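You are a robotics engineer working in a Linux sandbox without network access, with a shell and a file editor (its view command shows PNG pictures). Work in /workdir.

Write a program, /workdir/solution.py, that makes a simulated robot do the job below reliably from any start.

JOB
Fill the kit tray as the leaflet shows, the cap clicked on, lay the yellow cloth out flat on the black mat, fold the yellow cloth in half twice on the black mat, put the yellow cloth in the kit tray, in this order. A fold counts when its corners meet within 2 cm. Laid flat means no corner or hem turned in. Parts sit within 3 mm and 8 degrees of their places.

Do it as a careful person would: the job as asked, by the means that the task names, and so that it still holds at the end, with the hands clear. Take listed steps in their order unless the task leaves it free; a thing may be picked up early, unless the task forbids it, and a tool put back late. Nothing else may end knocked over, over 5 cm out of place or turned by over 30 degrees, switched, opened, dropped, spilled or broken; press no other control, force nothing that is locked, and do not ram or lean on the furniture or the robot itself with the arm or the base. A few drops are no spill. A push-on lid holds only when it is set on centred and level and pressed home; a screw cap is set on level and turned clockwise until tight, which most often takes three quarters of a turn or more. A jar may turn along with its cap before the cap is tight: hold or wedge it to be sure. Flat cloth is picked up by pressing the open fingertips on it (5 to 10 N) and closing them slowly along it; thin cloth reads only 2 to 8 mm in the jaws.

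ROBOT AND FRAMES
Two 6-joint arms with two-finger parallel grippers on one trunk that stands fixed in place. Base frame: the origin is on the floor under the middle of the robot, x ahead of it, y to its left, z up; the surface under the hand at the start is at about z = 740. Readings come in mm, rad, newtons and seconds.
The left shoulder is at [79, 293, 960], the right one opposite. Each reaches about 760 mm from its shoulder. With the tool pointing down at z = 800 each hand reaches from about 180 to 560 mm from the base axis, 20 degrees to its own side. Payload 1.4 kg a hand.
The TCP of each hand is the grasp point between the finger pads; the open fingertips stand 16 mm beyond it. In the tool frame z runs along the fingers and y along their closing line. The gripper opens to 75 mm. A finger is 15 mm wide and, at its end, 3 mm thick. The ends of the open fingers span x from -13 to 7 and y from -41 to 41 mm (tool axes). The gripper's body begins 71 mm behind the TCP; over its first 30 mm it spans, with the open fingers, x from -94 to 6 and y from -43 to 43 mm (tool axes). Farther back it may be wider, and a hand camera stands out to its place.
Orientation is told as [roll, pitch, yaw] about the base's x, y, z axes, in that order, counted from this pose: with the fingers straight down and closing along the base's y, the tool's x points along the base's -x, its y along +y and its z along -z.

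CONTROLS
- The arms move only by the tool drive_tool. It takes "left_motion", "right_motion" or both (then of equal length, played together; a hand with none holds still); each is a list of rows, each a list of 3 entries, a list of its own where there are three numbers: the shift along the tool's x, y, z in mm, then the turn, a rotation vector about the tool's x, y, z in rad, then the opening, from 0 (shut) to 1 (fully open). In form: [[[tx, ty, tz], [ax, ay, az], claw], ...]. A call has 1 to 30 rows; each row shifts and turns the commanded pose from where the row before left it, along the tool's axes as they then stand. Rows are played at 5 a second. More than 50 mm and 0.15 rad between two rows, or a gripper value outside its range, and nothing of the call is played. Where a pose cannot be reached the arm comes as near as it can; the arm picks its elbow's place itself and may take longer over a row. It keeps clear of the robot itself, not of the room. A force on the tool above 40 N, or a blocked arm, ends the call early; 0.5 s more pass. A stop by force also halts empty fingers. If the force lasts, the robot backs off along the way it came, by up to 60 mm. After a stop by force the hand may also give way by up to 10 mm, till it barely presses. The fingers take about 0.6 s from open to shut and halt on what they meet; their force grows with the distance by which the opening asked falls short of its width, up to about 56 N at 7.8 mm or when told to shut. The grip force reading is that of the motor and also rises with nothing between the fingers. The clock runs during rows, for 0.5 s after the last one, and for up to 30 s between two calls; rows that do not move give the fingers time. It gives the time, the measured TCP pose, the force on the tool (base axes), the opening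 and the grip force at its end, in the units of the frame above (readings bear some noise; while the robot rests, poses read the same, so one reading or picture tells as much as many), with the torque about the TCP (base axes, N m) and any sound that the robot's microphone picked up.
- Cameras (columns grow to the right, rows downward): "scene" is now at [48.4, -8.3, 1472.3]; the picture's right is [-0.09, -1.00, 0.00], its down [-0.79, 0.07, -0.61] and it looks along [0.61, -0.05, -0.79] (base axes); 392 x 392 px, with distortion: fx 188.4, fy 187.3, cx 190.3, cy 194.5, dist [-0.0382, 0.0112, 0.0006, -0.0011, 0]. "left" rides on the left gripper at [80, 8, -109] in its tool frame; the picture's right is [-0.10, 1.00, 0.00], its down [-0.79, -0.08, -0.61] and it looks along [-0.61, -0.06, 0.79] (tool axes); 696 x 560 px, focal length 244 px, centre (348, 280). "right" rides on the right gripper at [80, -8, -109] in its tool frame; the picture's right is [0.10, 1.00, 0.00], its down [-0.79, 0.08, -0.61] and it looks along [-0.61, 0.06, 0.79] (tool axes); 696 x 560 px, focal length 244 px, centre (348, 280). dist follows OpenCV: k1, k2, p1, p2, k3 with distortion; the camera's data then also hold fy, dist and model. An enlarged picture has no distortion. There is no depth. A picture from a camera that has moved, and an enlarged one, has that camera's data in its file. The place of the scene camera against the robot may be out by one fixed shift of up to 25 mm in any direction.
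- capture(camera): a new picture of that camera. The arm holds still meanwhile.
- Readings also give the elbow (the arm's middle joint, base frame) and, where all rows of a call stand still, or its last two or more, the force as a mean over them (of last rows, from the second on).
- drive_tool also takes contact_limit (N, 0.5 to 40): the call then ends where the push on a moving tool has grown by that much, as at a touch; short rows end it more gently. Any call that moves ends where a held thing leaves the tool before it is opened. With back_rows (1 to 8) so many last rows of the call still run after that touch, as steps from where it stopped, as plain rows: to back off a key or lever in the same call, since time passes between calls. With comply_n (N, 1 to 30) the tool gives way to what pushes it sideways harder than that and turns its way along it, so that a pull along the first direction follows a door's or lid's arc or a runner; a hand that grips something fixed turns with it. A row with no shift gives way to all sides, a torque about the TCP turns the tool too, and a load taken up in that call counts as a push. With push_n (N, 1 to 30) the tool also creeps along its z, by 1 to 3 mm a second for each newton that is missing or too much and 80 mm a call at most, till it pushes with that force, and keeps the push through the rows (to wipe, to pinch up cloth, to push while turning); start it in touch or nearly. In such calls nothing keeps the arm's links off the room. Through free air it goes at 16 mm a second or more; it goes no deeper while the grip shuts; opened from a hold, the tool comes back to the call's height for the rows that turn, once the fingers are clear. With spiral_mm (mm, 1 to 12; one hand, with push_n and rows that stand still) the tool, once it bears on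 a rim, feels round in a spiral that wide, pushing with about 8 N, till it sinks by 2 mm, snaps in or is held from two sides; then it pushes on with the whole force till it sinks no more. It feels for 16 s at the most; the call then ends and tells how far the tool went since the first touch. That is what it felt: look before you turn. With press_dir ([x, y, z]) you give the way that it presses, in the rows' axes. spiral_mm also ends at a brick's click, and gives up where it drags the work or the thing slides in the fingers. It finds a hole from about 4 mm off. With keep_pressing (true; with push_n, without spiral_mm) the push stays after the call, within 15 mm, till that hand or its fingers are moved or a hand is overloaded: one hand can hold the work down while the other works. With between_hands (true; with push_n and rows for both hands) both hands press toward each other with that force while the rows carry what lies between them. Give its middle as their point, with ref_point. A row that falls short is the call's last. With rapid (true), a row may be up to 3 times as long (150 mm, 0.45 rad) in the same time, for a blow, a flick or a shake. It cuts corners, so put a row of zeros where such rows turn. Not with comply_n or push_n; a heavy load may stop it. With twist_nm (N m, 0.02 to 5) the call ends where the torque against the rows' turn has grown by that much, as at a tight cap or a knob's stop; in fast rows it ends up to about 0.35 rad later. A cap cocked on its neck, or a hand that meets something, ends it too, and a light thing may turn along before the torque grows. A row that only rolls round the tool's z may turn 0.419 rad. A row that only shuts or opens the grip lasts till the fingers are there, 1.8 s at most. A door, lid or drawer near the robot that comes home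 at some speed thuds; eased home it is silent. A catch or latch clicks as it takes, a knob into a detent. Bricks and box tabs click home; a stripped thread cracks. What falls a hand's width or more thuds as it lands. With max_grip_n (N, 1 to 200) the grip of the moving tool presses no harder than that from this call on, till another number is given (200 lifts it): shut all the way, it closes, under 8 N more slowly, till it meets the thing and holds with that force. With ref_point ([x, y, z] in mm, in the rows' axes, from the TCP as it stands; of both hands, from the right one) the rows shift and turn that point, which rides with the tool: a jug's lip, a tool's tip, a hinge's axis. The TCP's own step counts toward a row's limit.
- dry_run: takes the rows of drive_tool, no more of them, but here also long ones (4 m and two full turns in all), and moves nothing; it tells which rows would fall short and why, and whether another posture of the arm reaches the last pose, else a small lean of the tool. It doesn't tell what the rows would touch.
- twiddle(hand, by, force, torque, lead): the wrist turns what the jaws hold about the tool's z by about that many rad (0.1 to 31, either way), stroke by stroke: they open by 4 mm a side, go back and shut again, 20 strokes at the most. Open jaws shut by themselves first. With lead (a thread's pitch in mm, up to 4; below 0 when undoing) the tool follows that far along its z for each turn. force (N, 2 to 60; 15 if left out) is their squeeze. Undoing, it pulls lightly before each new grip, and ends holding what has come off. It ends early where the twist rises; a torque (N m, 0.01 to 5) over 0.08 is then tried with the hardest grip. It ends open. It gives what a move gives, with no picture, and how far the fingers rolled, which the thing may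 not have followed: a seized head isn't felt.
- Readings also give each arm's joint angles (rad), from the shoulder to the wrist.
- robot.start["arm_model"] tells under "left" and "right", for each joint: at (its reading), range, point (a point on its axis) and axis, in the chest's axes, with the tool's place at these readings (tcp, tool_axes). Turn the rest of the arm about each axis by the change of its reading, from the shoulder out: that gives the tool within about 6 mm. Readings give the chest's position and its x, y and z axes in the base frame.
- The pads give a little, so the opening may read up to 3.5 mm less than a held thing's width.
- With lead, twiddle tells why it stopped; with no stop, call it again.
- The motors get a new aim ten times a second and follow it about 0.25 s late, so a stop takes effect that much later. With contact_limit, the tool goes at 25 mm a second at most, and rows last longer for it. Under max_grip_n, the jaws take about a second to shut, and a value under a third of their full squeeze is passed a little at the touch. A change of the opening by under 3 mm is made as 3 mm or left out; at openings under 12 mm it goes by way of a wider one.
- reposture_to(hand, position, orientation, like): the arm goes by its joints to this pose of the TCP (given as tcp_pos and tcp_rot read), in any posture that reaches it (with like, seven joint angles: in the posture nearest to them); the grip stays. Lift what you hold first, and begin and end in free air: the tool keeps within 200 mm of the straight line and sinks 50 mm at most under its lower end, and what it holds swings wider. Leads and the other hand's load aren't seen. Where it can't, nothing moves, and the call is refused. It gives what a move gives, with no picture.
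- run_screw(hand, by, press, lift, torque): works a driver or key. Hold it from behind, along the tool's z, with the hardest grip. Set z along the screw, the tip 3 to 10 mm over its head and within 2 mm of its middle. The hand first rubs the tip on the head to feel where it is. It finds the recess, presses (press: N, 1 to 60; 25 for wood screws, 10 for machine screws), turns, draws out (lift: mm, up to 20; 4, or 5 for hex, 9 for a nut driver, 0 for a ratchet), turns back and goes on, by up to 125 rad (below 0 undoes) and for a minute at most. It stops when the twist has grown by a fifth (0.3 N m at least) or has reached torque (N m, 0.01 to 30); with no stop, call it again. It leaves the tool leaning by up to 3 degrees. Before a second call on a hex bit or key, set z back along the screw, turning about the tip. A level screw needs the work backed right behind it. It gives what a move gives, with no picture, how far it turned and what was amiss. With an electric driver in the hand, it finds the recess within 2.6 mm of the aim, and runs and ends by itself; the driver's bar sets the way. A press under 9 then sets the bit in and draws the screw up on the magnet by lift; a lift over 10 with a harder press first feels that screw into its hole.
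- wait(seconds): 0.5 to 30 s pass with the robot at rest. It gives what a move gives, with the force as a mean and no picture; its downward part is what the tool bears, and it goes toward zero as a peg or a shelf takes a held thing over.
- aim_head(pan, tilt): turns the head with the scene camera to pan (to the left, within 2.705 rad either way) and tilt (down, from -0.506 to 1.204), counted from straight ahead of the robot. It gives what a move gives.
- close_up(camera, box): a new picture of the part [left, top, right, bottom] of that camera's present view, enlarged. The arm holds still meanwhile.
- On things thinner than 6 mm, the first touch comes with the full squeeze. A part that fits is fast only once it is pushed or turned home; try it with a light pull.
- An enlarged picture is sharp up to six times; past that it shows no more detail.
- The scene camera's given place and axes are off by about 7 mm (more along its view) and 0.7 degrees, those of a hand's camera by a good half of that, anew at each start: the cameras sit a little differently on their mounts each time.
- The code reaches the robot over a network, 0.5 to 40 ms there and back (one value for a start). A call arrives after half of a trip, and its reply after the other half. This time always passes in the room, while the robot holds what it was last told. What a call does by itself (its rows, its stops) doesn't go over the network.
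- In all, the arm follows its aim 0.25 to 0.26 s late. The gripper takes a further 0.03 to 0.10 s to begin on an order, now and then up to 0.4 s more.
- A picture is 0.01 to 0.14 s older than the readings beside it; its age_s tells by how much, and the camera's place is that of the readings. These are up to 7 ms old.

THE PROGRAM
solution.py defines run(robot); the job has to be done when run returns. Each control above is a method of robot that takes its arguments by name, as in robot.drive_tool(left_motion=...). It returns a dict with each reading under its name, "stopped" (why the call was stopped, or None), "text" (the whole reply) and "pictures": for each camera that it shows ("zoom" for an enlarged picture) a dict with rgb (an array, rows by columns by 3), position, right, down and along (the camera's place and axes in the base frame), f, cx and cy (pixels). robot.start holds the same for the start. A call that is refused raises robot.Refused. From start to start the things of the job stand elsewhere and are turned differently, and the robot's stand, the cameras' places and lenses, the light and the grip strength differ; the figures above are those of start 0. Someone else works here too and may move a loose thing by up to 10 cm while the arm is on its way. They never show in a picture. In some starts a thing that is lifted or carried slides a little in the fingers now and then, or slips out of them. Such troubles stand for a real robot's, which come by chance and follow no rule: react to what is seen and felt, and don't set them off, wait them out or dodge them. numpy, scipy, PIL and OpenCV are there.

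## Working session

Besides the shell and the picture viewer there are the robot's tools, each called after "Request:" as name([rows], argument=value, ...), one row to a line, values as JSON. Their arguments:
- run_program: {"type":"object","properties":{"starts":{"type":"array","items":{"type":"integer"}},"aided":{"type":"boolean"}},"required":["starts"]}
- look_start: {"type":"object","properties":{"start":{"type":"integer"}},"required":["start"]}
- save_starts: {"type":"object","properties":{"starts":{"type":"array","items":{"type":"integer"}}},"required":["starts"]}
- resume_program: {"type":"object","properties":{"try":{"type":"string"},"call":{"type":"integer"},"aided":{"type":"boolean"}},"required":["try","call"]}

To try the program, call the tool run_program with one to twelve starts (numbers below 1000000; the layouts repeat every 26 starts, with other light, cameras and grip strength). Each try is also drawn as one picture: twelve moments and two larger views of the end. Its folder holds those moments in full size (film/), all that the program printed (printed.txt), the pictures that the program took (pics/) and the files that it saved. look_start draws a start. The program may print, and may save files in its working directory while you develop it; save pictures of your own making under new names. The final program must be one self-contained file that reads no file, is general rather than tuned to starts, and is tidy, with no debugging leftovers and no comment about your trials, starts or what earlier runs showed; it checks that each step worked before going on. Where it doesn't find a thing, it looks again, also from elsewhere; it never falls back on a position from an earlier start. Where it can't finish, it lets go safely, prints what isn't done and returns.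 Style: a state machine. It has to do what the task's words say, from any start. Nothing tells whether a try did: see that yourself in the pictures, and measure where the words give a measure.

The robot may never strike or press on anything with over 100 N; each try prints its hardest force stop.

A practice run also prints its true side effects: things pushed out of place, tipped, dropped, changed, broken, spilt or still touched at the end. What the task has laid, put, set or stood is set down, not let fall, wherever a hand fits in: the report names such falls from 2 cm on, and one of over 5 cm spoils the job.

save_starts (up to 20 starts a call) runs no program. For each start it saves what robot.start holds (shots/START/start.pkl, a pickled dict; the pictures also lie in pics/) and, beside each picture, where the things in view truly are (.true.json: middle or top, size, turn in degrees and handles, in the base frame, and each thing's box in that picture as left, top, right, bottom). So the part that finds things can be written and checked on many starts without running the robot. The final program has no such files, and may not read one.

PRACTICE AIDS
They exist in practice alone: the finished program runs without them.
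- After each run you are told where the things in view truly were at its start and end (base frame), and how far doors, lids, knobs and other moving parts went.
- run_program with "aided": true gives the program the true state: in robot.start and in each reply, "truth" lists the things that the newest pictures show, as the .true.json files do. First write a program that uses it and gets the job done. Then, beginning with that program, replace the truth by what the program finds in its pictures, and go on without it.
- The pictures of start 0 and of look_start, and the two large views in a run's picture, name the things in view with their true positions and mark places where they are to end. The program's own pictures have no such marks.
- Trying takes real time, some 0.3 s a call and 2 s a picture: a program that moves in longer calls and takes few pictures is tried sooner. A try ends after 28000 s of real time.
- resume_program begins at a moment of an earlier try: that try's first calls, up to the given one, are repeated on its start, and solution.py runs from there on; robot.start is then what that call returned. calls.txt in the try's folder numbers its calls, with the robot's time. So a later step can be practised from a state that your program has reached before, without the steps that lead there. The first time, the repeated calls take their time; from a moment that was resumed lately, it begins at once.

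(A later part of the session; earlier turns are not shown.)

```bash
cd /workdir; cat src/00_head.py src/10_geometry.py src/20_arm.py
```

```text
"""Pack the screen care kit: parts into the foam, cap on, cloth flat, folded twice, into the tray.

Lengths are in mm and angles in rad. The world frame is the base frame as the scene camera first
sees the mat in it; both arms and all cameras are calibrated against the mat's edges.
"""
import itertools

import cv2
import numpy as np
from scipy import ndimage, optimize
from scipy.spatial.transform import Rotation

HANDS = ("left", "right")
TABLE_Z = 740.0
UP = np.array([0.0, 0.0, 1.0])
TOOL_DOWN = np.diag([-1.0, 1.0, -1.0])
FULL_GAP = 75.0
TIP = 16.0                                  # the fingertips stand this far beyond the TCP
MAT_HALF = np.array([155.0, 175.0])         # along the bench's depth and width


class Trouble(Exception):
    """A step could not be done."""


# ---------------------------------------------------------------- geometry

def rot(vector):
    return cv2.Rodrigues(np.asarray(vector, float))[0]


def rotvec(matrix):
    return Rotation.from_matrix(matrix).as_rotvec()


def rot_z(angle):
    return rot([0.0, 0.0, angle])


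def norm(v):
    return np.linalg.norm(v, axis=-1)


def unit(v):
    v = np.asarray(v, float)
    return v / np.maximum(norm(v), 1e-9)[..., None]


def wrap(angle):
    return (angle + np.pi) % (2 * np.pi) - np.pi


def heading(v):
    return float(np.arctan2(v[1], v[0]))


def towards(angle):
    return np.stack([np.cos(angle), np.sin(angle)], -1)


def left_of(v):
    v = np.asarray(v, float)
    return np.stack([-v[..., 1], v[..., 0]], -1)


def cross2(a, b):
    return a[..., 0] * b[..., 1] - a[..., 1] * b[..., 0]


def at(xy, height=0.0):
    """The points at a height above the table over xy."""
    xy = np.asarray(xy, float)[..., :2]
    z = TABLE_Z + np.asarray(height, float)
    shape = np.broadcast_shapes(xy.shape[:-1], z.shape)
    return np.concatenate([np.broadcast_to(xy, shape + (2,)), np.broadcast_to(z, shape)[..., None]], -1)


def hand_axes(yaw, tilt=0.0, lean=None):
    """Tool axes for a hand that faces the heading yaw and tilts its fingers from straight down towards lean."""
    yaw, tilt, lean = np.broadcast_arrays(yaw, tilt, yaw if lean is None else lean)
    angles = np.stack([lean, -tilt, yaw - lean], -1).reshape(-1, 3)
    return Rotation.from_euler("ZYZ", angles).as_matrix().reshape(yaw.shape + (3, 3)) @ TOOL_DOWN


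def grid(*ranges):
    """All combinations of the values, as one flat array for each range."""
    return [values.ravel() for values in np.meshgrid(*ranges, indexing="ij")]


def box_corners(half):
    return np.array([[1, 1], [-1, 1], [-1, -1], [1, -1]]) * np.asarray(half, float)


class Frame:
    """A place and a heading on the table."""

    def __init__(self, xy, yaw):
        self.xy, self.yaw = np.array(xy, float), float(yaw)
        self.axes = np.array([towards(yaw), left_of(towards(yaw))])

    def world(self, local):
        return self.xy + np.asarray(local, float) @ self.axes

    def local(self, xy):
        return (np.asarray(xy, float)[..., :2] - self.xy) @ self.axes.T


def polygon_samples(corners, count, margin=0.03):
    """Points along the sides of a counter-clockwise polygon, with their outward normals."""
    share = np.linspace(margin, 1 - margin, count)[:, None]
    sides = list(zip(corners, np.roll(corners, -1, 0)))
    points = np.vstack([a + (b - a) * share for a, b in sides])
    normals = np.repeat([-left_of(unit(b - a)) for a, b in sides], count, 0)
    return points, normals


# ---------------------------------------------------------------- pictures

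class View:
    """A picture with its camera's pose, and a mask of what the robot hides in it."""

    def __init__(self, picture):
        self.rgb = np.asarray(picture["rgb"], np.float32)
        self.gray = self.rgb.mean(2)
        self.f = float(picture["f"])
        self.centre = np.array([picture["cx"], picture["cy"]]) - 0.5
        self.position = np.array(picture["position"], float)
        axes = np.array([picture["right"], picture["down"], picture["along"]], float).T
        self.axes = Rotation.from_matrix(axes).as_matrix()
        self.hidden = np.zeros(self.gray.shape, np.uint8)

    def project(self, points, pose=None):
        position, axes = pose or (self.position, self.axes)
        local = (np.asarray(points, float) - position) @ axes
        return self.centre + self.f * local[..., :2] / np.maximum(local[..., 2:], 1.0)

    def rays(self, pixels):
        flat = (np.asarray(pixels, float) - self.centre) / self.f
        return unit(np.concatenate([flat, np.ones_like(flat[..., :1])], -1) @ self.axes.T)

    def on_table(self, pixels, height=0.0):
        rays = self.rays(pixels)
        length = (TABLE_Z + height - self.position[2]) / np.minimum(rays[..., 2], -1e-3)
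        return (self.position + rays * length[..., None])[..., :2]

    def sees(self, pixels, border=2):
        rows, columns = self.gray.shape
        u, v = np.rint(np.moveaxis(np.clip(pixels, -9, 9999), -1, 0)).astype(int)
        inside = (u >= border) & (v >= border) & (u < columns - border) & (v < rows - border)
        return inside & (self.hidden[np.clip(v, 0, rows - 1), np.clip(u, 0, columns - 1)] == 0)

    def hide(self, points, margin=0):
        """Mask the convex hull of these points."""
        pixels = np.clip(self.project(points), -4000, 4000)
        hull = cv2.convexHull(np.rint(pixels).astype(np.int32))
        cv2.fillConvexPoly(self.hidden, hull, 1)
        if margin >= 1:
            cv2.polylines(self.hidden, [hull], True, 1, int(2 * margin))


def sample(image, pixels):
    """Bilinear values of an image at pixels of any shape."""
    pixels = np.asarray(pixels, np.float32)
    flat = pixels.reshape(-1, 2)
    padded = np.zeros((-(-max(len(flat), 1) // 512) * 512, 2), np.float32)
    padded[:len(flat)] = np.clip(flat, -9, 9999)
    values = cv2.remap(image, padded.reshape(-1, 512, 2), None, cv2.INTER_LINEAR,
                       borderMode=cv2.BORDER_REPLICATE)
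    return values.reshape((-1,) + image.shape[2:])[:len(flat)].reshape(pixels.shape[:-1] + image.shape[2:])


def pixel_normals(view, points, outward, pose=None):
    """Pixels of contour points that lie level, and the contour's outward normals in the picture."""
    pixels = view.project(points, pose)
    flat = np.zeros_like(points)
    flat[:, :2] = left_of(outward)
    normals = left_of(unit(view.project(points + flat, pose) - pixels))
    flat[:, :2] = outward
    side = np.sign(np.sum(normals * (view.project(points + flat, pose) - pixels), -1))
    return pixels, normals * side[:, None]


def find_steps(image, pixels, normals, reach, accept):
    """Where the image rises most along each normal; accept(inner, outer) picks the steps that count."""
    span = 6
    offsets = np.arange(-reach - span / 2, reach + span / 2 + 0.1, 0.5)
    profile = sample(image, pixels[:, None] + offsets[:, None] * normals[:, None])
    inner, outer = profile[:, :-2 * span], profile[:, 2 * span:]
    slope = ndimage.gaussian_filter1d(profile, 1.5, axis=1, order=1)[:, span:-span]
    slope = slope * accept(inner, outer) / (1 + (offsets[span:-span] / (1.5 * reach)) ** 2)
    best = slope.argmax(1)
    rows = np.arange(len(best))
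    window = profile[rows[:, None], best[:, None] + np.arange(2 * span + 1)]
    rise = np.maximum(window[:, -1:] - window[:, :1], 1e-6)
    below = np.clip((window[:, -1:] - window) / rise, 0, 1).sum(1) - 0.5
    return pixels + (offsets[best] + 0.5 * below)[:, None] * normals, slope[rows, best] > 0


def dark_to_light(inner, outer):
    return (inner < 0.68 * outer) & (outer - inner > 20) & (inner < 115)


def robust_fit(misfit, start, sigma, scale, steps=3, noise=1.0):
    """Gauss-Newton fit with Cauchy weights and a prior round zero; also gives the data's information."""
    x, sigma = np.array(start, float), np.asarray(sigma, float)
    information = np.zeros((len(x), len(x)))
    for _ in range(steps):
        error = misfit(x)
        slope = np.array([(misfit(x + d) - error) / d.sum() for d in np.diag(sigma * 1e-3)]).T
        weighted = slope.T / (1 + (error / scale) ** 2) / noise ** 2
        information = weighted @ slope
        x -= np.linalg.solve(information + np.diag(sigma ** -2.0), weighted @ error + x / sigma ** 2)
    return x, information


def shifted(pose, twist):
    return pose[0] + twist[:3], rot(twist[3:]) @ pose[1]


def twist_between(start, end):
    return np.r_[end[0] - start[0], cv2.Rodrigues(end[1] @ start[1].T)[0].ravel()]


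def fit_to_mat(view, mat, slack, guess=None):
    """The camera pose in which the mat's edges fit the picture, its information, and how well they fit."""
    outline, outward = polygon_samples(mat.world(box_corners(MAT_HALF)), 50)
    points, pose = at(outline), (view.position, view.axes)
    twist = np.zeros(6) if guess is None else guess
    sigma = np.r_[[300.0] * 3, [1.0] * 3] * slack
    reach = slack * view.f * 1.5
    while True:
        reach = max(reach, 2.5)
        pixels, normals = pixel_normals(view, points, outward, shifted(pose, twist))
        hits, good = find_steps(view.gray, pixels, normals, reach, dark_to_light)
        good &= view.sees(pixels, 4) & view.sees(hits, 4)

        def misfit(x):
            return np.sum((view.project(points[good], shifted(pose, x)) - hits[good]) * normals[good], -1)

        twist, information = robust_fit(misfit, twist, sigma, reach / 7, noise=0.5)
        if reach <= 2.5:
            fitting = np.zeros(len(points), bool)
            fitting[good] = np.abs(misfit(twist)) < 0.7
            return shifted(pose, twist), information, fitting.reshape(4, -1).sum(1)
        reach /= 2


def find_mat(view):
    """The mat's frame from one picture: x runs away from the robot across the bench."""
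    cell = 4.0
    cells = np.stack(np.meshgrid(np.arange(-60, 900, cell), np.arange(-800, 800, cell), indexing="ij"), -1)
    pixels = view.project(at(cells))
    shade = np.log(sample(view.gray, pixels) + 5)
    seen = view.sees(pixels)
    if seen.sum() < 5000:
        return None
    light = np.percentile(shade[seen], 85)
    darkness = (np.clip((light - shade - 0.6) / 0.25, -1, 1) * seen).astype(np.float32)
    offsets = np.stack(np.meshgrid(*[np.arange(-64, 65) * cell] * 2, indexing="ij"), -1)
    best = (-np.inf, None)
    for yaw in np.radians(np.arange(-90, 90, 2)):
        beyond = (np.abs(Frame([0, 0], yaw).local(offsets)) - MAT_HALF).max(-1)
        bands = [(beyond < 0, 0.5), ((beyond > -14) & (beyond < 0), 0.5), ((beyond > 0) & (beyond < 14), -1.0)]
        kernel = sum(band * weight / band.sum() for band, weight in bands).astype(np.float32)
        score = cv2.filter2D(darkness, -1, kernel, borderType=cv2.BORDER_CONSTANT)
        index = np.unravel_index(score.argmax(), score.shape)
        if score[index] > best[0]:
            best = (score[index], Frame(cells[index], yaw))
    return best[1] if best[0] > 0.9 else None


# ---------------------------------------------------------------- one arm

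class Arm:
    """An arm's kinematics, with the errors of its readings as they are learnt from pictures."""

    # Joint offsets, give of the joints under the hand's weight, the arm's mount, the camera's mount.
    USUAL = np.r_[np.zeros(6), 0, 0.02, 0.03, 0.11, 0.11, 0, np.zeros(12)]
    SPREAD = np.r_[0.015, 0.015, 0.025, 0.05, 0.03, 0.07, 1e-4, 0.015, 0.02, 0.04, 0.05, 0.03,
                   20, 20, 8, 0.015, 0.02, 0.02, 5, 4, 5, 0.008, 0.008, 0.008]
    PLAY = np.r_[[0.8] * 3, [0.002] * 3]
    STIFFNESS = np.array([80, 80, 80, 20, 20, 20]) * 1000.0
    # Balls (x, y, z, radius in the tool's axes) that cover the hand behind its fingertips, and its camera.
    HAND = np.array([[-20, -20, -45, 26], [-20, 20, -45, 26], [-18, -24, -88, 30], [-18, 24, -88, 30],
                     [-68, -24, -88, 30], [-68, 24, -88, 30], [-44, 0, -130, 38], [-44, 0, -170, 38], [-44, 0, -225, 40],
                     [10, 0, -135, 16], [45, 0, -125, 16], [86, 0, -116, 26]], float)

    def __init__(self, name, start):
        model = start["arm_model"][name]
        self.name, self.side = name, 1 if name == "left" else -1
        self.joints = [i for i, axis in enumerate(model["axis"]) if any(axis)]
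        chest = np.array(start["chest position"], float)
        self.axis = unit(np.array(model["axis"])[self.joints])
        self.point = np.array(model["point"])[self.joints] + chest
        self.home = np.array(model["at"])[self.joints]
        self.limits = np.array(model["range"])[self.joints]
        self.rest = (np.array(model["tcp"]) + chest, Rotation.from_matrix(np.array(model["tool_axes"]).T).as_matrix())
        self.base = self.point[0, :2]
        self.measure_links()
        self.error = self.USUAL.copy()
        self.doubt = np.diag(self.SPREAD ** 2)
        self.sightings, self.tip_rays = [], None
        self.q = self.home.copy()
        self.update(start)
        view = View(start["pictures"][name])
        position, axes = self.reading
        self.mount = (axes.T @ (view.position - position), axes.T @ view.axes)
        self.friction = np.array([3.0, 11.0, 7.0, 5.0, 6.0, 4.0]) / 1000
        self.claw = self.gap / FULL_GAP
        self.rest_here()

    def rest_here(self):
        """Go on from where the hand is; the robot's own commanded pose is then known only roughly."""
        self.aim, self.lead = self.q.copy(), np.zeros(6)
        self.command, self.in_step = self.reading, False

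    def row_to(self, q, claw):
        """The next row for drive_tool; it leads each moving joint by as much as its friction holds it back."""
        moved = q - self.aim
        self.lead = self.lead + np.minimum(np.abs(moved) / 0.004, 1) * (self.friction * np.sign(moved) - self.lead)
        self.aim, self.claw = q, float(np.clip(claw, 0, 1))
        step = twist_between(self.command, self.chain(np.clip(q + self.lead, *self.limits.T))[:2])
        step = step / max(1, norm(step[:3]) / 48, norm(step[3:]) / 0.145)
        axes, self.command = self.command[1], shifted(self.command, step)
        return [(step[:3] @ axes).tolist(), (step[3:] @ axes).tolist(), self.claw]

    def give(self, q, force):
        """How far the joints' aims must lie beyond a touch at q for the hand to push with this force."""
        position, _, axes, points = self.true_chain(q)
        return np.cross(axes, position - points) @ force / self.STIFFNESS

    def measure_links(self):
        position, tool = self.rest
        wrist = self.point[5] + self.axis[5] * ((self.point[4] - self.point[5]) @ self.axis[5])
        self.wrist = (wrist - position) @ tool
        self.lengths = norm(np.diff(np.vstack([self.point[1:4], wrist]), axis=0))
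        self.home_angles = self.link_angles(position, tool)[0]
        nudged = [self.link_angles(*self.chain(q)[:2])[0] for q in self.home + 0.05 * np.eye(6)]
        self.senses = np.sign(np.diag(wrap(nudged - self.home_angles)))

    def update(self, reply):
        name = self.name
        axes = Rotation.from_euler("xyz", reply[name + "_tcp_rot"]).as_matrix() @ TOOL_DOWN
        self.reading = (np.array(reply[name + "_tcp_pos"], float), axes)
        self.q = self.solve(self.reading, np.array(reply[name + "_joint angles"])[self.joints], self.chain)[0]
        self.gap = float(reply[name + "_finger_gap"])
        self.force = np.array(reply[name + "_contact_force"], float)

    def chain(self, q):
        """TCP, tool axes, joint axes and joint points as the robot itself reckons them."""
        turn, shift = np.eye(3), np.zeros(3)
        axes, points = np.empty((6, 3)), np.empty((6, 3))
        for i, angle in enumerate(q - self.home):
            axes[i], points[i] = turn @ self.axis[i], turn @ self.point[i] + shift
            turn = turn @ rot(self.axis[i] * angle)
            shift = points[i] - turn @ self.point[i]
        return turn @ self.rest[0] + shift, turn @ self.rest[1], axes, points

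    def levers(self, q):
        position, tool, axes, points = self.chain(q)
        arms = (position + tool @ [-25, 0, -130] - points) / 1000
        return axes[:, 1] * arms[:, 0] - axes[:, 0] * arms[:, 1]

    def true_chain(self, q):
        """The same in the world, where they truly are."""
        e = self.error
        position, tool, axes, points = self.chain(q + e[:6] + e[6:12] * self.levers(q))
        turn, pivot = rot(e[15:18]), self.point[0]
        return (turn @ (position - pivot) + pivot + e[12:15], turn @ tool, axes @ turn.T,
                (points - pivot) @ turn.T + pivot + e[12:15])

    def solve(self, pose, q, chain):
        """Joint angles near q for a pose, and whether they reach it."""
        weight = np.array([1, 1, 1, 200, 200, 200.0])
        for _ in range(25):
            position, tool, axes, points = chain(q)
            miss = twist_between((position, tool), pose) * weight
            if np.abs(miss).max() < 0.05:
                return q, True
            slope = np.vstack([np.cross(axes, position - points).T, axes.T]) * weight[:, None]
            step = np.linalg.solve(slope.T @ slope + 20 * np.eye(6), slope.T @ miss)
            moved = np.clip(q + step / max(1, np.abs(step).max() / 0.5), *self.limits.T)
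            if np.abs(moved - q).max() < 2e-4:
                return moved, np.abs(miss).max() < 0.3
            q = moved
        return q, False

    def link_angles(self, position, tool):
        """The angles that the links make for any number of poses, and whether the arm is long enough."""
        wrist = position + tool @ self.wrist - self.point[0]
        azimuth = np.arctan2(wrist[..., 1], wrist[..., 0])
        out = np.stack([np.cos(azimuth), np.sin(azimuth), 0 * azimuth], -1)
        across = np.cross(UP, out)
        fingers = tool[..., 2]
        bend = np.sum(fingers * across, -1)
        hand = unit(fingers - bend[..., None] * across)
        hinge = np.cross(across, hand)
        upper, fore, palm = self.lengths
        span = wrist - palm * hand + self.point[0] - self.point[1, 2] * UP
        span = np.sum((span - np.r_[self.base, 0]) * out, -1) - norm(self.point[1, :2] - self.base), span[..., 2]
        cosine = (span[0] ** 2 + span[1] ** 2 - upper ** 2 - fore ** 2) / (2 * upper * fore)
        elbow = np.arccos(np.clip(cosine, -1, 1))
        shoulder = np.arctan2(*span) - np.arctan2(fore * np.sin(elbow), upper + fore * np.cos(elbow))
        pitch = np.arctan2(np.sum(hand * out, -1), hand[..., 2]) - shoulder - elbow
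        roll = np.arctan2(-np.sum(hinge * tool[..., 1], -1), np.sum(hinge * tool[..., 0], -1))
        return np.stack([azimuth, shoulder, elbow, pitch, np.arcsin(np.clip(bend, -1, 1)), roll], -1), np.abs(cosine) < 1

    def rough_joints(self, position, tool):
        """Joint readings, to a degree or so, for any number of true poses, and the room that they leave."""
        turn = rot(self.error[15:18])
        position = (position - self.point[0] - self.error[12:15]) @ turn + self.point[0]
        angles, within = self.link_angles(position, turn.T @ tool)
        q = self.home + self.senses * wrap(angles - self.home_angles) - self.error[:6]
        return q, np.where(within, self.room(q), -1.0)

    def reach(self, pose, margin=0.06):
        """Joint readings that truly give this pose with room to spare, or None."""
        q, room = self.rough_joints(*pose)
        if room < margin - 0.1:
            return None
        q, reached = self.solve(pose, np.clip(q, *self.limits.T), self.true_chain)
        return q if reached and self.room(q) >= margin else None

    def room(self, q):
        """How far the joints are from their ends, and the elbow from being stretched."""
        ends = np.minimum(q - self.limits[:, 0], self.limits[:, 1] - q)
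        return np.minimum(ends.min(-1), q[..., 2] - 0.3)

    @property
    def pose(self):
        return self.true_chain(self.q)[:2]

    @property
    def goal(self):
        """Where the hand was last sent."""
        return self.true_chain(self.aim)[:2]

    @property
    def camera_mount(self):
        return shifted(self.mount, self.error[18:])

    def camera(self, pose):
        position, axes = self.camera_mount
        return pose[0] + pose[1] @ position, pose[1] @ axes

    def joints_in(self, view):
        """The joint readings at which a picture of this hand's camera was taken."""
        axes = view.axes @ self.mount[1].T
        return self.solve((view.position - axes @ self.mount[0], axes), self.q, self.chain)[0]

    def camera_slope(self, q):
        """The camera's pose, and how it changes with each of the errors."""
        position, tool, axes, points = self.true_chain(q)
        camera = self.camera((position, tool))
        joints = np.vstack([np.cross(axes, camera[0] - points).T, axes.T])
        base = np.eye(6)
        base[:3, 3:] = np.cross(np.eye(3), camera[0] - points[0]).T
        return camera, np.hstack([joints, joints * self.levers(q), base, np.kron(np.eye(2), tool)])

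    def slack(self, q):
        """About how far, as an angle, the camera may be from where it is reckoned."""
        slope = self.camera_slope(q)[1]
        spread = np.sqrt(np.diag(slope @ self.doubt @ slope.T) + self.PLAY ** 2)
        return max(norm(spread[:3]) / 300, norm(spread[3:]))

    def learn(self, q, camera, information):
        play = np.diag(self.PLAY ** 2)
        self.sightings.append((q, camera, np.linalg.solve(np.eye(6) + information @ play, information)))
        self.refit()

    def refit(self):
        for _ in range(3):
            normal = np.diag(self.SPREAD ** -2.0)
            pull = normal @ (self.USUAL - self.error)
            for q, camera, information in self.sightings:
                reckoned, slope = self.camera_slope(q)
                miss = twist_between(reckoned, camera)
                weighted = slope.T @ information / (1 + miss @ information @ miss / 30)
                normal, pull = normal + weighted @ slope, pull + weighted @ miss
            if self.tip_rays is not None:
                miss = self.tip_misfit(self.error[18:])
                slope = np.zeros((len(miss), len(self.error)))
                slope[:, 18:] = np.array([(self.tip_misfit(self.error[18:] + d) - miss) / 1e-4
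                                          for d in np.eye(6) * 1e-4]).T
                normal, pull = normal + slope.T @ slope, pull - slope.T @ miss
            self.doubt = np.linalg.inv(normal)
            self.error = self.error + self.doubt @ pull

    def tip_directions(self, twist):
        """Where the open fingertips' near corners lie for a camera that sits off its mount by twist."""
        position, axes = shifted(self.mount, twist)
        local = (np.array([[6.0, -38.7, TIP], [6.0, 38.7, TIP]]) - position) @ axes
        return local[:, :2] / local[:, 2:]

    def tip_misfit(self, twist):
        return (self.tip_directions(twist) - self.tip_rays).ravel() / 0.001

    def fingers(self, gap):
        """Corner points, in the tool's axes, of the two fingers and of the gripper's body."""
        finger = np.array([[6, 0, TIP], [6, 3, TIP], [-13, 0, TIP], [-13, 3, TIP],
                           [8, 0, -62], [8, 20, -62], [-50, 0, -62], [-50, 20, -62]]) + [0, gap / 2, 0]
        body = np.array(list(itertools.product([8, -94], [-58, 58], [-62, -135])), float)
        return finger, finger * [1, -1, 1], body

    def outline(self, pose, gap=FULL_GAP):
        """Points on the fingers, the gripper's body and the camera, in the world."""
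        camera = self.mount[0] + np.array(list(itertools.product([-22, 22], repeat=3)))
        return pose[0] + np.vstack(self.fingers(gap) + (camera,)) @ pose[1].T

    def hulls(self):
        """Point sets whose convex hulls cover the whole arm as it stands."""
        position, tool, _, points = self.true_chain(self.q)
        cube = np.array(list(itertools.product([-1, 1], repeat=3)), float)
        hulls = [position + part @ tool.T for part in self.fingers(self.gap)]
        mount = position + tool @ [-10, 0, -125]
        links = [(points[0], points[1], 50), (points[1], points[2], 42), (points[2], points[3], 50),
                 (points[3], points[4], 42), (points[4], position + tool @ [-44, 0, -100], 32),
                 (mount, position + tool @ self.mount[0], 20)]
        return hulls + [np.vstack([a + cube * size, b + cube * size]) for a, b, size in links]

    def balls(self, q):
        """Centres and radii of balls that cover the arm."""
        position, tool, _, points = self.true_chain(q)
        links = np.vstack([np.linspace(points[1], points[2], 5), np.linspace(points[2], points[3], 7)[1:], points[4]])
        return (np.vstack([links, position + self.HAND[:, :3] @ tool.T, position]),
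                np.r_[np.full(len(links) - 1, 42.0), 50, self.HAND[:, 3], 25])


def ball_gap(first, second):
    return (norm(first[0][:, None] - second[0]) - first[1][:, None] - second[1]).min()
```

```bash
cd /workdir; cat src/30_rig.py
```

```text
# ---------------------------------------------------------------- both arms and the cameras

class Rig:
    """Moves the arms to true poses and takes pictures whose camera poses are true."""

    def __init__(self, robot):
        self.robot = robot
        self.arms = [Arm(name, robot.start) for name in HANDS]
        self.left, self.right = self.arms
        self.reply = robot.start
        self.mat = None
        self.scene = robot.start["pictures"]["scene"]
        self.scene_error = np.zeros(6)
        self.obstacles = {}

    def other(self, arm):
        return self.right if arm is self.left else self.left

    def heard(self, reply):
        self.reply = reply
        for arm in self.arms:
            arm.update(reply)
        return reply

    def play(self, paths, claws=None, **options):
        """Drive along paths of joint readings of equal length; True if the call ran to its end."""
        count = len(next(iter(paths.values())))
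        for first in range(0, count, 30):
            motions = {}
            for arm, path in paths.items():
                claw = np.broadcast_to((claws or {}).get(arm, arm.claw), count)
                motions[arm.name + "_motion"] = [arm.row_to(*row) for row in list(zip(path, claw))[first:first + 30]]
            reply = self.heard(self.robot.drive_tool(**motions, **options))
            short = "out of reach" in reply["text"] and any(norm(arm.pose[0] - arm.goal[0]) > 25 for arm in paths)
            if reply["stopped"] or short or "push_n" in options or "comply_n" in options:
                for arm in paths:
                    arm.rest_here()
            if reply["stopped"] or short:
                return False
        return True

    def sync(self, *arms):
        """In free air, give the robot an absolute aim so that its commanded pose is known again."""
        for arm in arms:
            if arm.in_step:
                continue
            position, axes = arm.chain(arm.aim)[:2]
            angles = Rotation.from_matrix(axes @ TOOL_DOWN).as_euler("xyz")
            like = np.zeros(7)
            like[arm.joints] = arm.aim
            try:
                self.heard(self.robot.reposture_to(hand=arm.name, position=position.tolist(),
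                                                   orientation=angles.tolist(), like=like.tolist()))
            except self.robot.Refused:
                continue
            arm.command, arm.lead, arm.in_step = (position, axes), np.zeros(6), not self.reply["stopped"]

    @staticmethod
    def joint_path(arm, poses):
        path = []
        for pose in poses:
            q = arm.reach(pose, -0.02)
            if q is None:
                raise Trouble(f"the {arm.name} hand cannot reach {np.round(pose[0])}")
            path.append(q)
        return path

    def move(self, goals, step=20.0, claws=None, **options):
        """Move hands in straight lines through their lists of poses, in step with each other."""
        poses = {arm: [] for arm in goals}
        starts = {arm: arm.goal for arm in goals}
        for ends in zip(*goals.values()):
            twists = {arm: twist_between(starts[arm], end) for arm, end in zip(goals, ends)}
            count = max(max(norm(t[:3]) / step, norm(t[3:]) / min(0.105, step / 150)) for t in twists.values())
            count = max(int(np.ceil(count)), 1)
            for arm, end in zip(goals, ends):
                poses[arm] += [shifted(starts[arm], twists[arm] * (i + 1) / count) for i in range(count)]
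                starts[arm] = end
        return self.play({arm: self.joint_path(arm, poses[arm]) for arm in goals}, claws, **options)

    def line(self, arm, *poses, step=20.0, claw=None, **options):
        return self.move({arm: poses}, step, None if claw is None else {arm: claw}, **options)

    def shift(self, arm, offset, **options):
        position, axes = arm.goal
        return self.line(arm, (position + offset, axes), **options)

    def grip(self, claws, rows=4, **options):
        return self.play({arm: [arm.aim] * rows for arm in claws}, claws, **options)

    def settle(self, *arms, within=2.0):
        """Lead the joints on until friction no longer keeps the hands off their aims."""
        for _ in range(4):
            off = [arm for arm in arms if norm(arm.pose[0] - arm.goal[0]) > within]
            for arm in off:
                arm.lead = arm.lead + np.clip(arm.aim - arm.q, -0.02, 0.02)
            if not off or not self.play({arm: [arm.aim] for arm in off}):
                return

    def swing_path(self, arm, start, end, step):
        """A path by the joints that sinks no lower than the line between its ends."""
        heights = [arm.true_chain(q)[0][2] for q in (start, end)]
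        for count in itertools.count(1):
            path = [start + (end - start) * i / count for i in range(count + 1)]
            poses = [arm.chain(q)[:2] for q in path]
            twists = np.array([twist_between(a, b) for a, b in zip(poses, poses[1:])])
            if norm(twists[:, :3]).max() < step and norm(twists[:, 3:]).max() < 0.105:
                break
        for i in range(1, count):
            position, axes = arm.true_chain(path[i])[:2]
            lack = heights[0] + (heights[1] - heights[0]) * i / count - position[2]
            raised = arm.reach((position + UP * lack, axes), -0.02) if lack > 0 else None
            path[i] = path[i] if raised is None else raised
        return path[1:]

    def in_turns(self, left, right):
        """The two arms' paths, with pauses where they would come too near each other; None if there is no way."""
        balls = [[arm.balls(q) for q in path] for arm, path in zip(self.arms, (left, right))]
        gaps = np.array([[ball_gap(a, b) for b in balls[1]] for a in balls[0]])
        least = min(20.0, gaps[0, 0] - 1, gaps[-1, -1] - 1)
        ways = {(0, 0): []}
        for i, j in zip(*np.nonzero(gaps >= least)):
            before = [ways[cell] for cell in ((i - 1, j), (i, j - 1), (i - 1, j - 1)) if cell in ways]
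            if before:
                ways[i, j] = min(before, key=len) + [(i, j)]
        way = ways.get((len(left) - 1, len(right) - 1))
        return way and {self.left: [left[i] for i, _ in way], self.right: [right[j] for _, j in way]}

    def swing(self, goals, step=34.0, claws=None):
        """Take hands through free air to joint readings."""
        self.sync(*goals)
        paths = self.in_turns(*[[arm.aim] + (self.swing_path(arm, arm.aim, goals[arm], step) if arm in goals else [])
                                for arm in self.arms])
        if paths is None:
            raise Trouble("the arms are in each other's way")
        if not self.play({arm: paths[arm] for arm in goals}, claws):
            raise Trouble("an arm was stopped on its way: " + str(self.reply["stopped"]))
        for arm in goals:
            lag = np.clip(arm.aim - arm.q, -0.01, 0.01) * arm.lead / arm.friction
            arm.friction = np.clip(arm.friction + 0.15 * lag * arm.in_step, 0.001, 0.03)

    def park(self, *arms):
        """Swing the arms out to their sides, high above the bench."""
        self.swing({arm: np.array([-1.15, -0.1, 1.8, 1.35, 1.57, 0.0]) for arm in arms})

    def clearance(self, positions, axes, ignore=(), wall=None):
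        """For any number of hand poses, how far the hand keeps from the bench, the trunk and what stands about.

        A wall (a point and a normal) is an upright plane that the hand has to stay in front of."""
        centres = positions[..., None, :] + Arm.HAND[:, :3] @ np.swapaxes(axes, -1, -2)
        beam = self.shelf().max(0)
        gaps = [centres[..., 2] - TABLE_Z, norm(np.maximum(centres - beam, 0)[..., ::2]), norm(centres[..., :2]) - 90]
        gaps += [norm(centres[..., :2] - arm.base) - 75 for arm in self.arms]
        if wall is not None:
            gaps.append((centres[..., :2] - wall[0]) @ wall[1])
        for name, (frame, half, height) in self.obstacles.items():
            if name not in ignore:
                beyond = np.concatenate([np.abs(frame.local(centres)) - half, centres[..., 2:] - TABLE_Z - height], -1)
                gaps.append(norm(np.maximum(beyond, 0)))
        return (np.min(gaps, 0) - Arm.HAND[:, 3]).min(-1)

    def allows(self, arm, positions, axes, room=0.12, clear=12.0, **options):
        return (arm.rough_joints(positions, axes)[1] > room) & (self.clearance(positions, axes, **options) > clear)

    def apart(self, left, right):
        """The gap between the two arms at these joint readings."""
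        return ball_gap(self.left.balls(left), self.right.balls(right))

    def hand_view(self, arm, box=None, learn=True):
        if box is None:
            view = View(self.robot.capture(camera=arm.name)["pictures"][arm.name])
        else:
            view = View(self.robot.close_up(camera=arm.name, box=[int(v) for v in box])["pictures"]["zoom"])
        q = arm.joints_in(view)
        view.hand = arm.true_chain(q)[:2]
        view.position, view.axes = arm.camera(view.hand)
        for part in arm.fingers(arm.gap):
            view.hide(view.hand[0] + part @ view.hand[1].T, view.f * 0.012)
        if learn and self.learn_from(arm, q, view):
            view.hand = arm.true_chain(q)[:2]
            view.position, view.axes = arm.camera(view.hand)
        return view

    def learn_from(self, arm, q, view):
        """Improve the arm's calibration by the mat's edges in a picture."""
        slack = 2 * arm.slack(q)
        guesses = [None]
        if slack > 0.05:
            guesses += [np.r_[0, 0, 0, turn] for turn in np.vstack([np.eye(3), -np.eye(3)]) * slack / 3]
        fits = [fit_to_mat(view, self.mat, min(slack, 0.08), guess) for guess in guesses]
        camera, information, counts = max(fits, key=lambda fit: fit[2].sum())
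        enough = np.sum(counts >= 10) >= 3 and counts.sum() >= 80 if slack > 0.05 else counts.sum() >= 25
        if enough:
            arm.learn(q, camera, information)
        return enough

    def aim_head(self, xy):
        offset = at(xy) - self.scene["position"]
        self.heard(self.robot.aim_head(pan=heading(offset), tilt=float(np.arctan2(-offset[2], norm(offset[:2])))))
        self.scene = self.robot.capture(camera="scene")["pictures"]["scene"]

    def scene_view(self, points=None):
        """An undistorted picture of the scene camera, enlarged round these points."""
        whole = View(self.scene)
        size = np.array(whole.gray.shape[::-1])
        box = np.r_[0, 0, size]
        if points is not None:
            pixels = whole.project(points, shifted((whole.position, whole.axes), self.scene_error))
            half = np.clip(np.ptp(pixels, axis=0).max() / 2 + 2, size.min() / 12, size.min() / 2)
            middle = np.clip((pixels.min(0) + pixels.max(0)) / 2, half, size - half)
            box = np.r_[middle - half, middle + half]
        view = View(self.robot.close_up(camera="scene", box=[int(round(v)) for v in box])["pictures"]["zoom"])
        view.position, view.axes = shifted((view.position, view.axes), self.scene_error)
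        for arm in self.arms:
            for hull in arm.hulls():
                view.hide(hull)
        view.hide(self.shelf(12))
        return view

    def shelf(self, margin=0):
        """Corners of the beam that carries the two arms."""
        shift = np.mean([arm.error[12:15] for arm in self.arms], 0)
        top = self.left.point[0, 2] - 20
        return shift + np.array(list(itertools.product([-120, 160 + margin], [-420, 420], [top - 60, top])))

    def locate_mat(self):
        """Find the mat with the scene camera and calibrate that camera on it."""
        for spot in ([430, 0], [430, 250], [430, -250]):
            self.aim_head(spot)
            self.mat = find_mat(self.scene_view(at(Frame(spot, 0).world(box_corners([330, 560])))))
            if self.mat is None:
                continue
            self.aim_head(self.mat.world([80, 60]))
            view = self.scene_view(at(self.mat.world(box_corners(MAT_HALF + 50))))
            camera, _, counts = fit_to_mat(view, self.mat, 0.02)
            if np.sum(counts >= 10) >= 3:
                self.scene_error = twist_between((view.position, view.axes), camera)
                return
        raise Trouble("the black mat was not found")

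    def survey_poses(self, arm, count):
        """Joint readings, as unlike as can be, from which the hand's camera sees much of the mat."""
        generator = np.random.default_rng(0)
        outline = at(polygon_samples(self.mat.world(box_corners(MAT_HALF)), 8)[0])
        candidates = []
        for _ in range(4000):
            xy = arm.base + generator.uniform(230, 620) * towards(
                heading(self.mat.xy - arm.base) + generator.uniform(-0.9, 0.9))
            yaw = heading(xy - arm.base) + generator.uniform(-1.4, 1.4)
            pose = (at(xy, generator.uniform(150, 300)),
                    hand_axes(yaw, generator.uniform(-0.3, 0.8)) @ rot([generator.uniform(-0.45, 0.45), 0, 0]))
            position, axes = arm.camera(pose)
            local = (outline - position) @ axes
            u, v = (local[:, :2] / np.maximum(local[:, 2:], 1)).T
            seen = (np.abs(u) < 1.25) & (v > -1.0) & (v < np.where(np.abs(u) < 0.6, 0.0, 0.3))
            hand = arm.outline(pose)
            if (seen.reshape(4, -1).sum(1).min() < 3 or seen.sum() < 22 or hand[:, 2].min() < TABLE_Z + 130
                    or hand[:, 0].min() < 190 or self.mat.local(hand)[:, 0].max() > 300):
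                continue
            q = arm.reach(pose, 0.15)
            if q is not None:
                candidates.append((q, arm.camera_slope(q)[1] / arm.PLAY[:, None]))
            if len(candidates) >= 90:
                break
        normal, chosen = np.linalg.inv(arm.doubt), []
        while candidates and len(chosen) < count:
            gains = [np.linalg.slogdet(normal + slope.T @ slope)[1] for _, slope in candidates]
            q, slope = candidates.pop(int(np.argmax(gains)))
            normal = normal + slope.T @ slope
            chosen.append(q)
        return chosen

    def locate_fingers(self, arm):
        """Learn how the camera sits on the hand from the fingertips, held up before the room's walls."""
        brightest = 0
        for swing, wrist in itertools.product((0.0, 0.4, -0.5, -1.0), (0.2, -0.3)):
            self.swing({arm: np.array([swing, -0.3, 1.9, wrist, 1.57, 0.0])}, claws={arm: 1.0})
            view = self.hand_view(arm, [248, 190, 448, 350], learn=False)
            brightest = np.maximum(brightest, view.gray)
            arm.tip_rays = fingertip_rays(brightest, view, arm.tip_directions(np.zeros(6)))
            if arm.tip_rays is not None:
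                return arm.refit()
        raise Trouble(f"the {arm.name} camera does not show its fingertips")

    def calibrate(self, arm):
        """Look at the mat from several postures; gives the pictures, with their true camera poses."""
        poses, views = self.survey_poses(arm, 7), []
        while poses:
            q = poses.pop(int(np.argmin([np.abs(q - arm.aim).max() for q in poses])))
            self.swing({arm: q})
            views.append((arm.q.copy(), self.hand_view(arm)))
        if len(arm.sightings) < 4:
            raise Trouble(f"the {arm.name} camera does not show the mat")
        for q, view in views:
            view.position, view.axes = arm.camera(arm.true_chain(q)[:2])
            view.position, view.axes = fit_to_mat(view, self.mat, 0.01)[0]
        return [view for _, view in views]


def fingertip_rays(gray, view, expected):
    """Directions, in the camera's axes, of the two fingertips where they stand before a light ground."""
    gray = cv2.GaussianBlur(gray, (0, 0), 1.0)
    dark, light = np.percentile(gray[-len(gray) // 5:], 10), np.percentile(gray, 75)
    shade = np.clip((gray - dark) / (light - dark) * 2.5 - 0.4, 0, 1)
    size = int(0.04 * view.f)
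    half = size // 2
    v, u = np.mgrid[-5 * size:5 * size + 1, -3 * size:3 * size + 1]
    rays = []
    for side, ray in zip((-1, 1), expected):
        # A fingertip is the point of a long dark wedge that leans inwards.
        across, near = u * side, np.maximum(np.abs(u), np.abs(v)) <= size
        finger = (v > 2) & (across > 0.05 * v - 3) & (across < 0.5 * v)
        ground = near & ((v < -3) | (across < -0.3 * v - size / 3) | (across > v + size / 3))
        kernel = ground / ground.sum() - finger / finger.sum() - (finger & near) / (finger & near).sum()
        score = cv2.filter2D(shade, -1, kernel.astype(np.float32))
        score[:, np.abs((np.arange(gray.shape[1]) - view.centre[0]) / view.f - ray[0]) > 0.1] = 0
        score[:size] = score[-size:] = 0
        row, column = np.unravel_index(score.argmax(), score.shape)
        if score[row, column] < 0.75:
            return None
        patch = shade[row - half:row + half, column - half:column + half] < 0.5
        labels = ndimage.label(patch)[0]
        rows, columns = np.nonzero(patch & (labels == labels[-1, half + side * half // 4]))
        if len(rows) == 0 or rows.min() == 0:
            return None
        point = rows < rows.min() + 0.008 * view.f
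        tip = np.array([column + columns[point].mean(), row + rows.min() - 0.5]) - half
        rays.append((tip - view.centre) / view.f)
    spread = np.abs(np.diff(rays - expected, axis=0))
    return np.array(rays) if (spread < [0.07, 0.02]).all() else None
```

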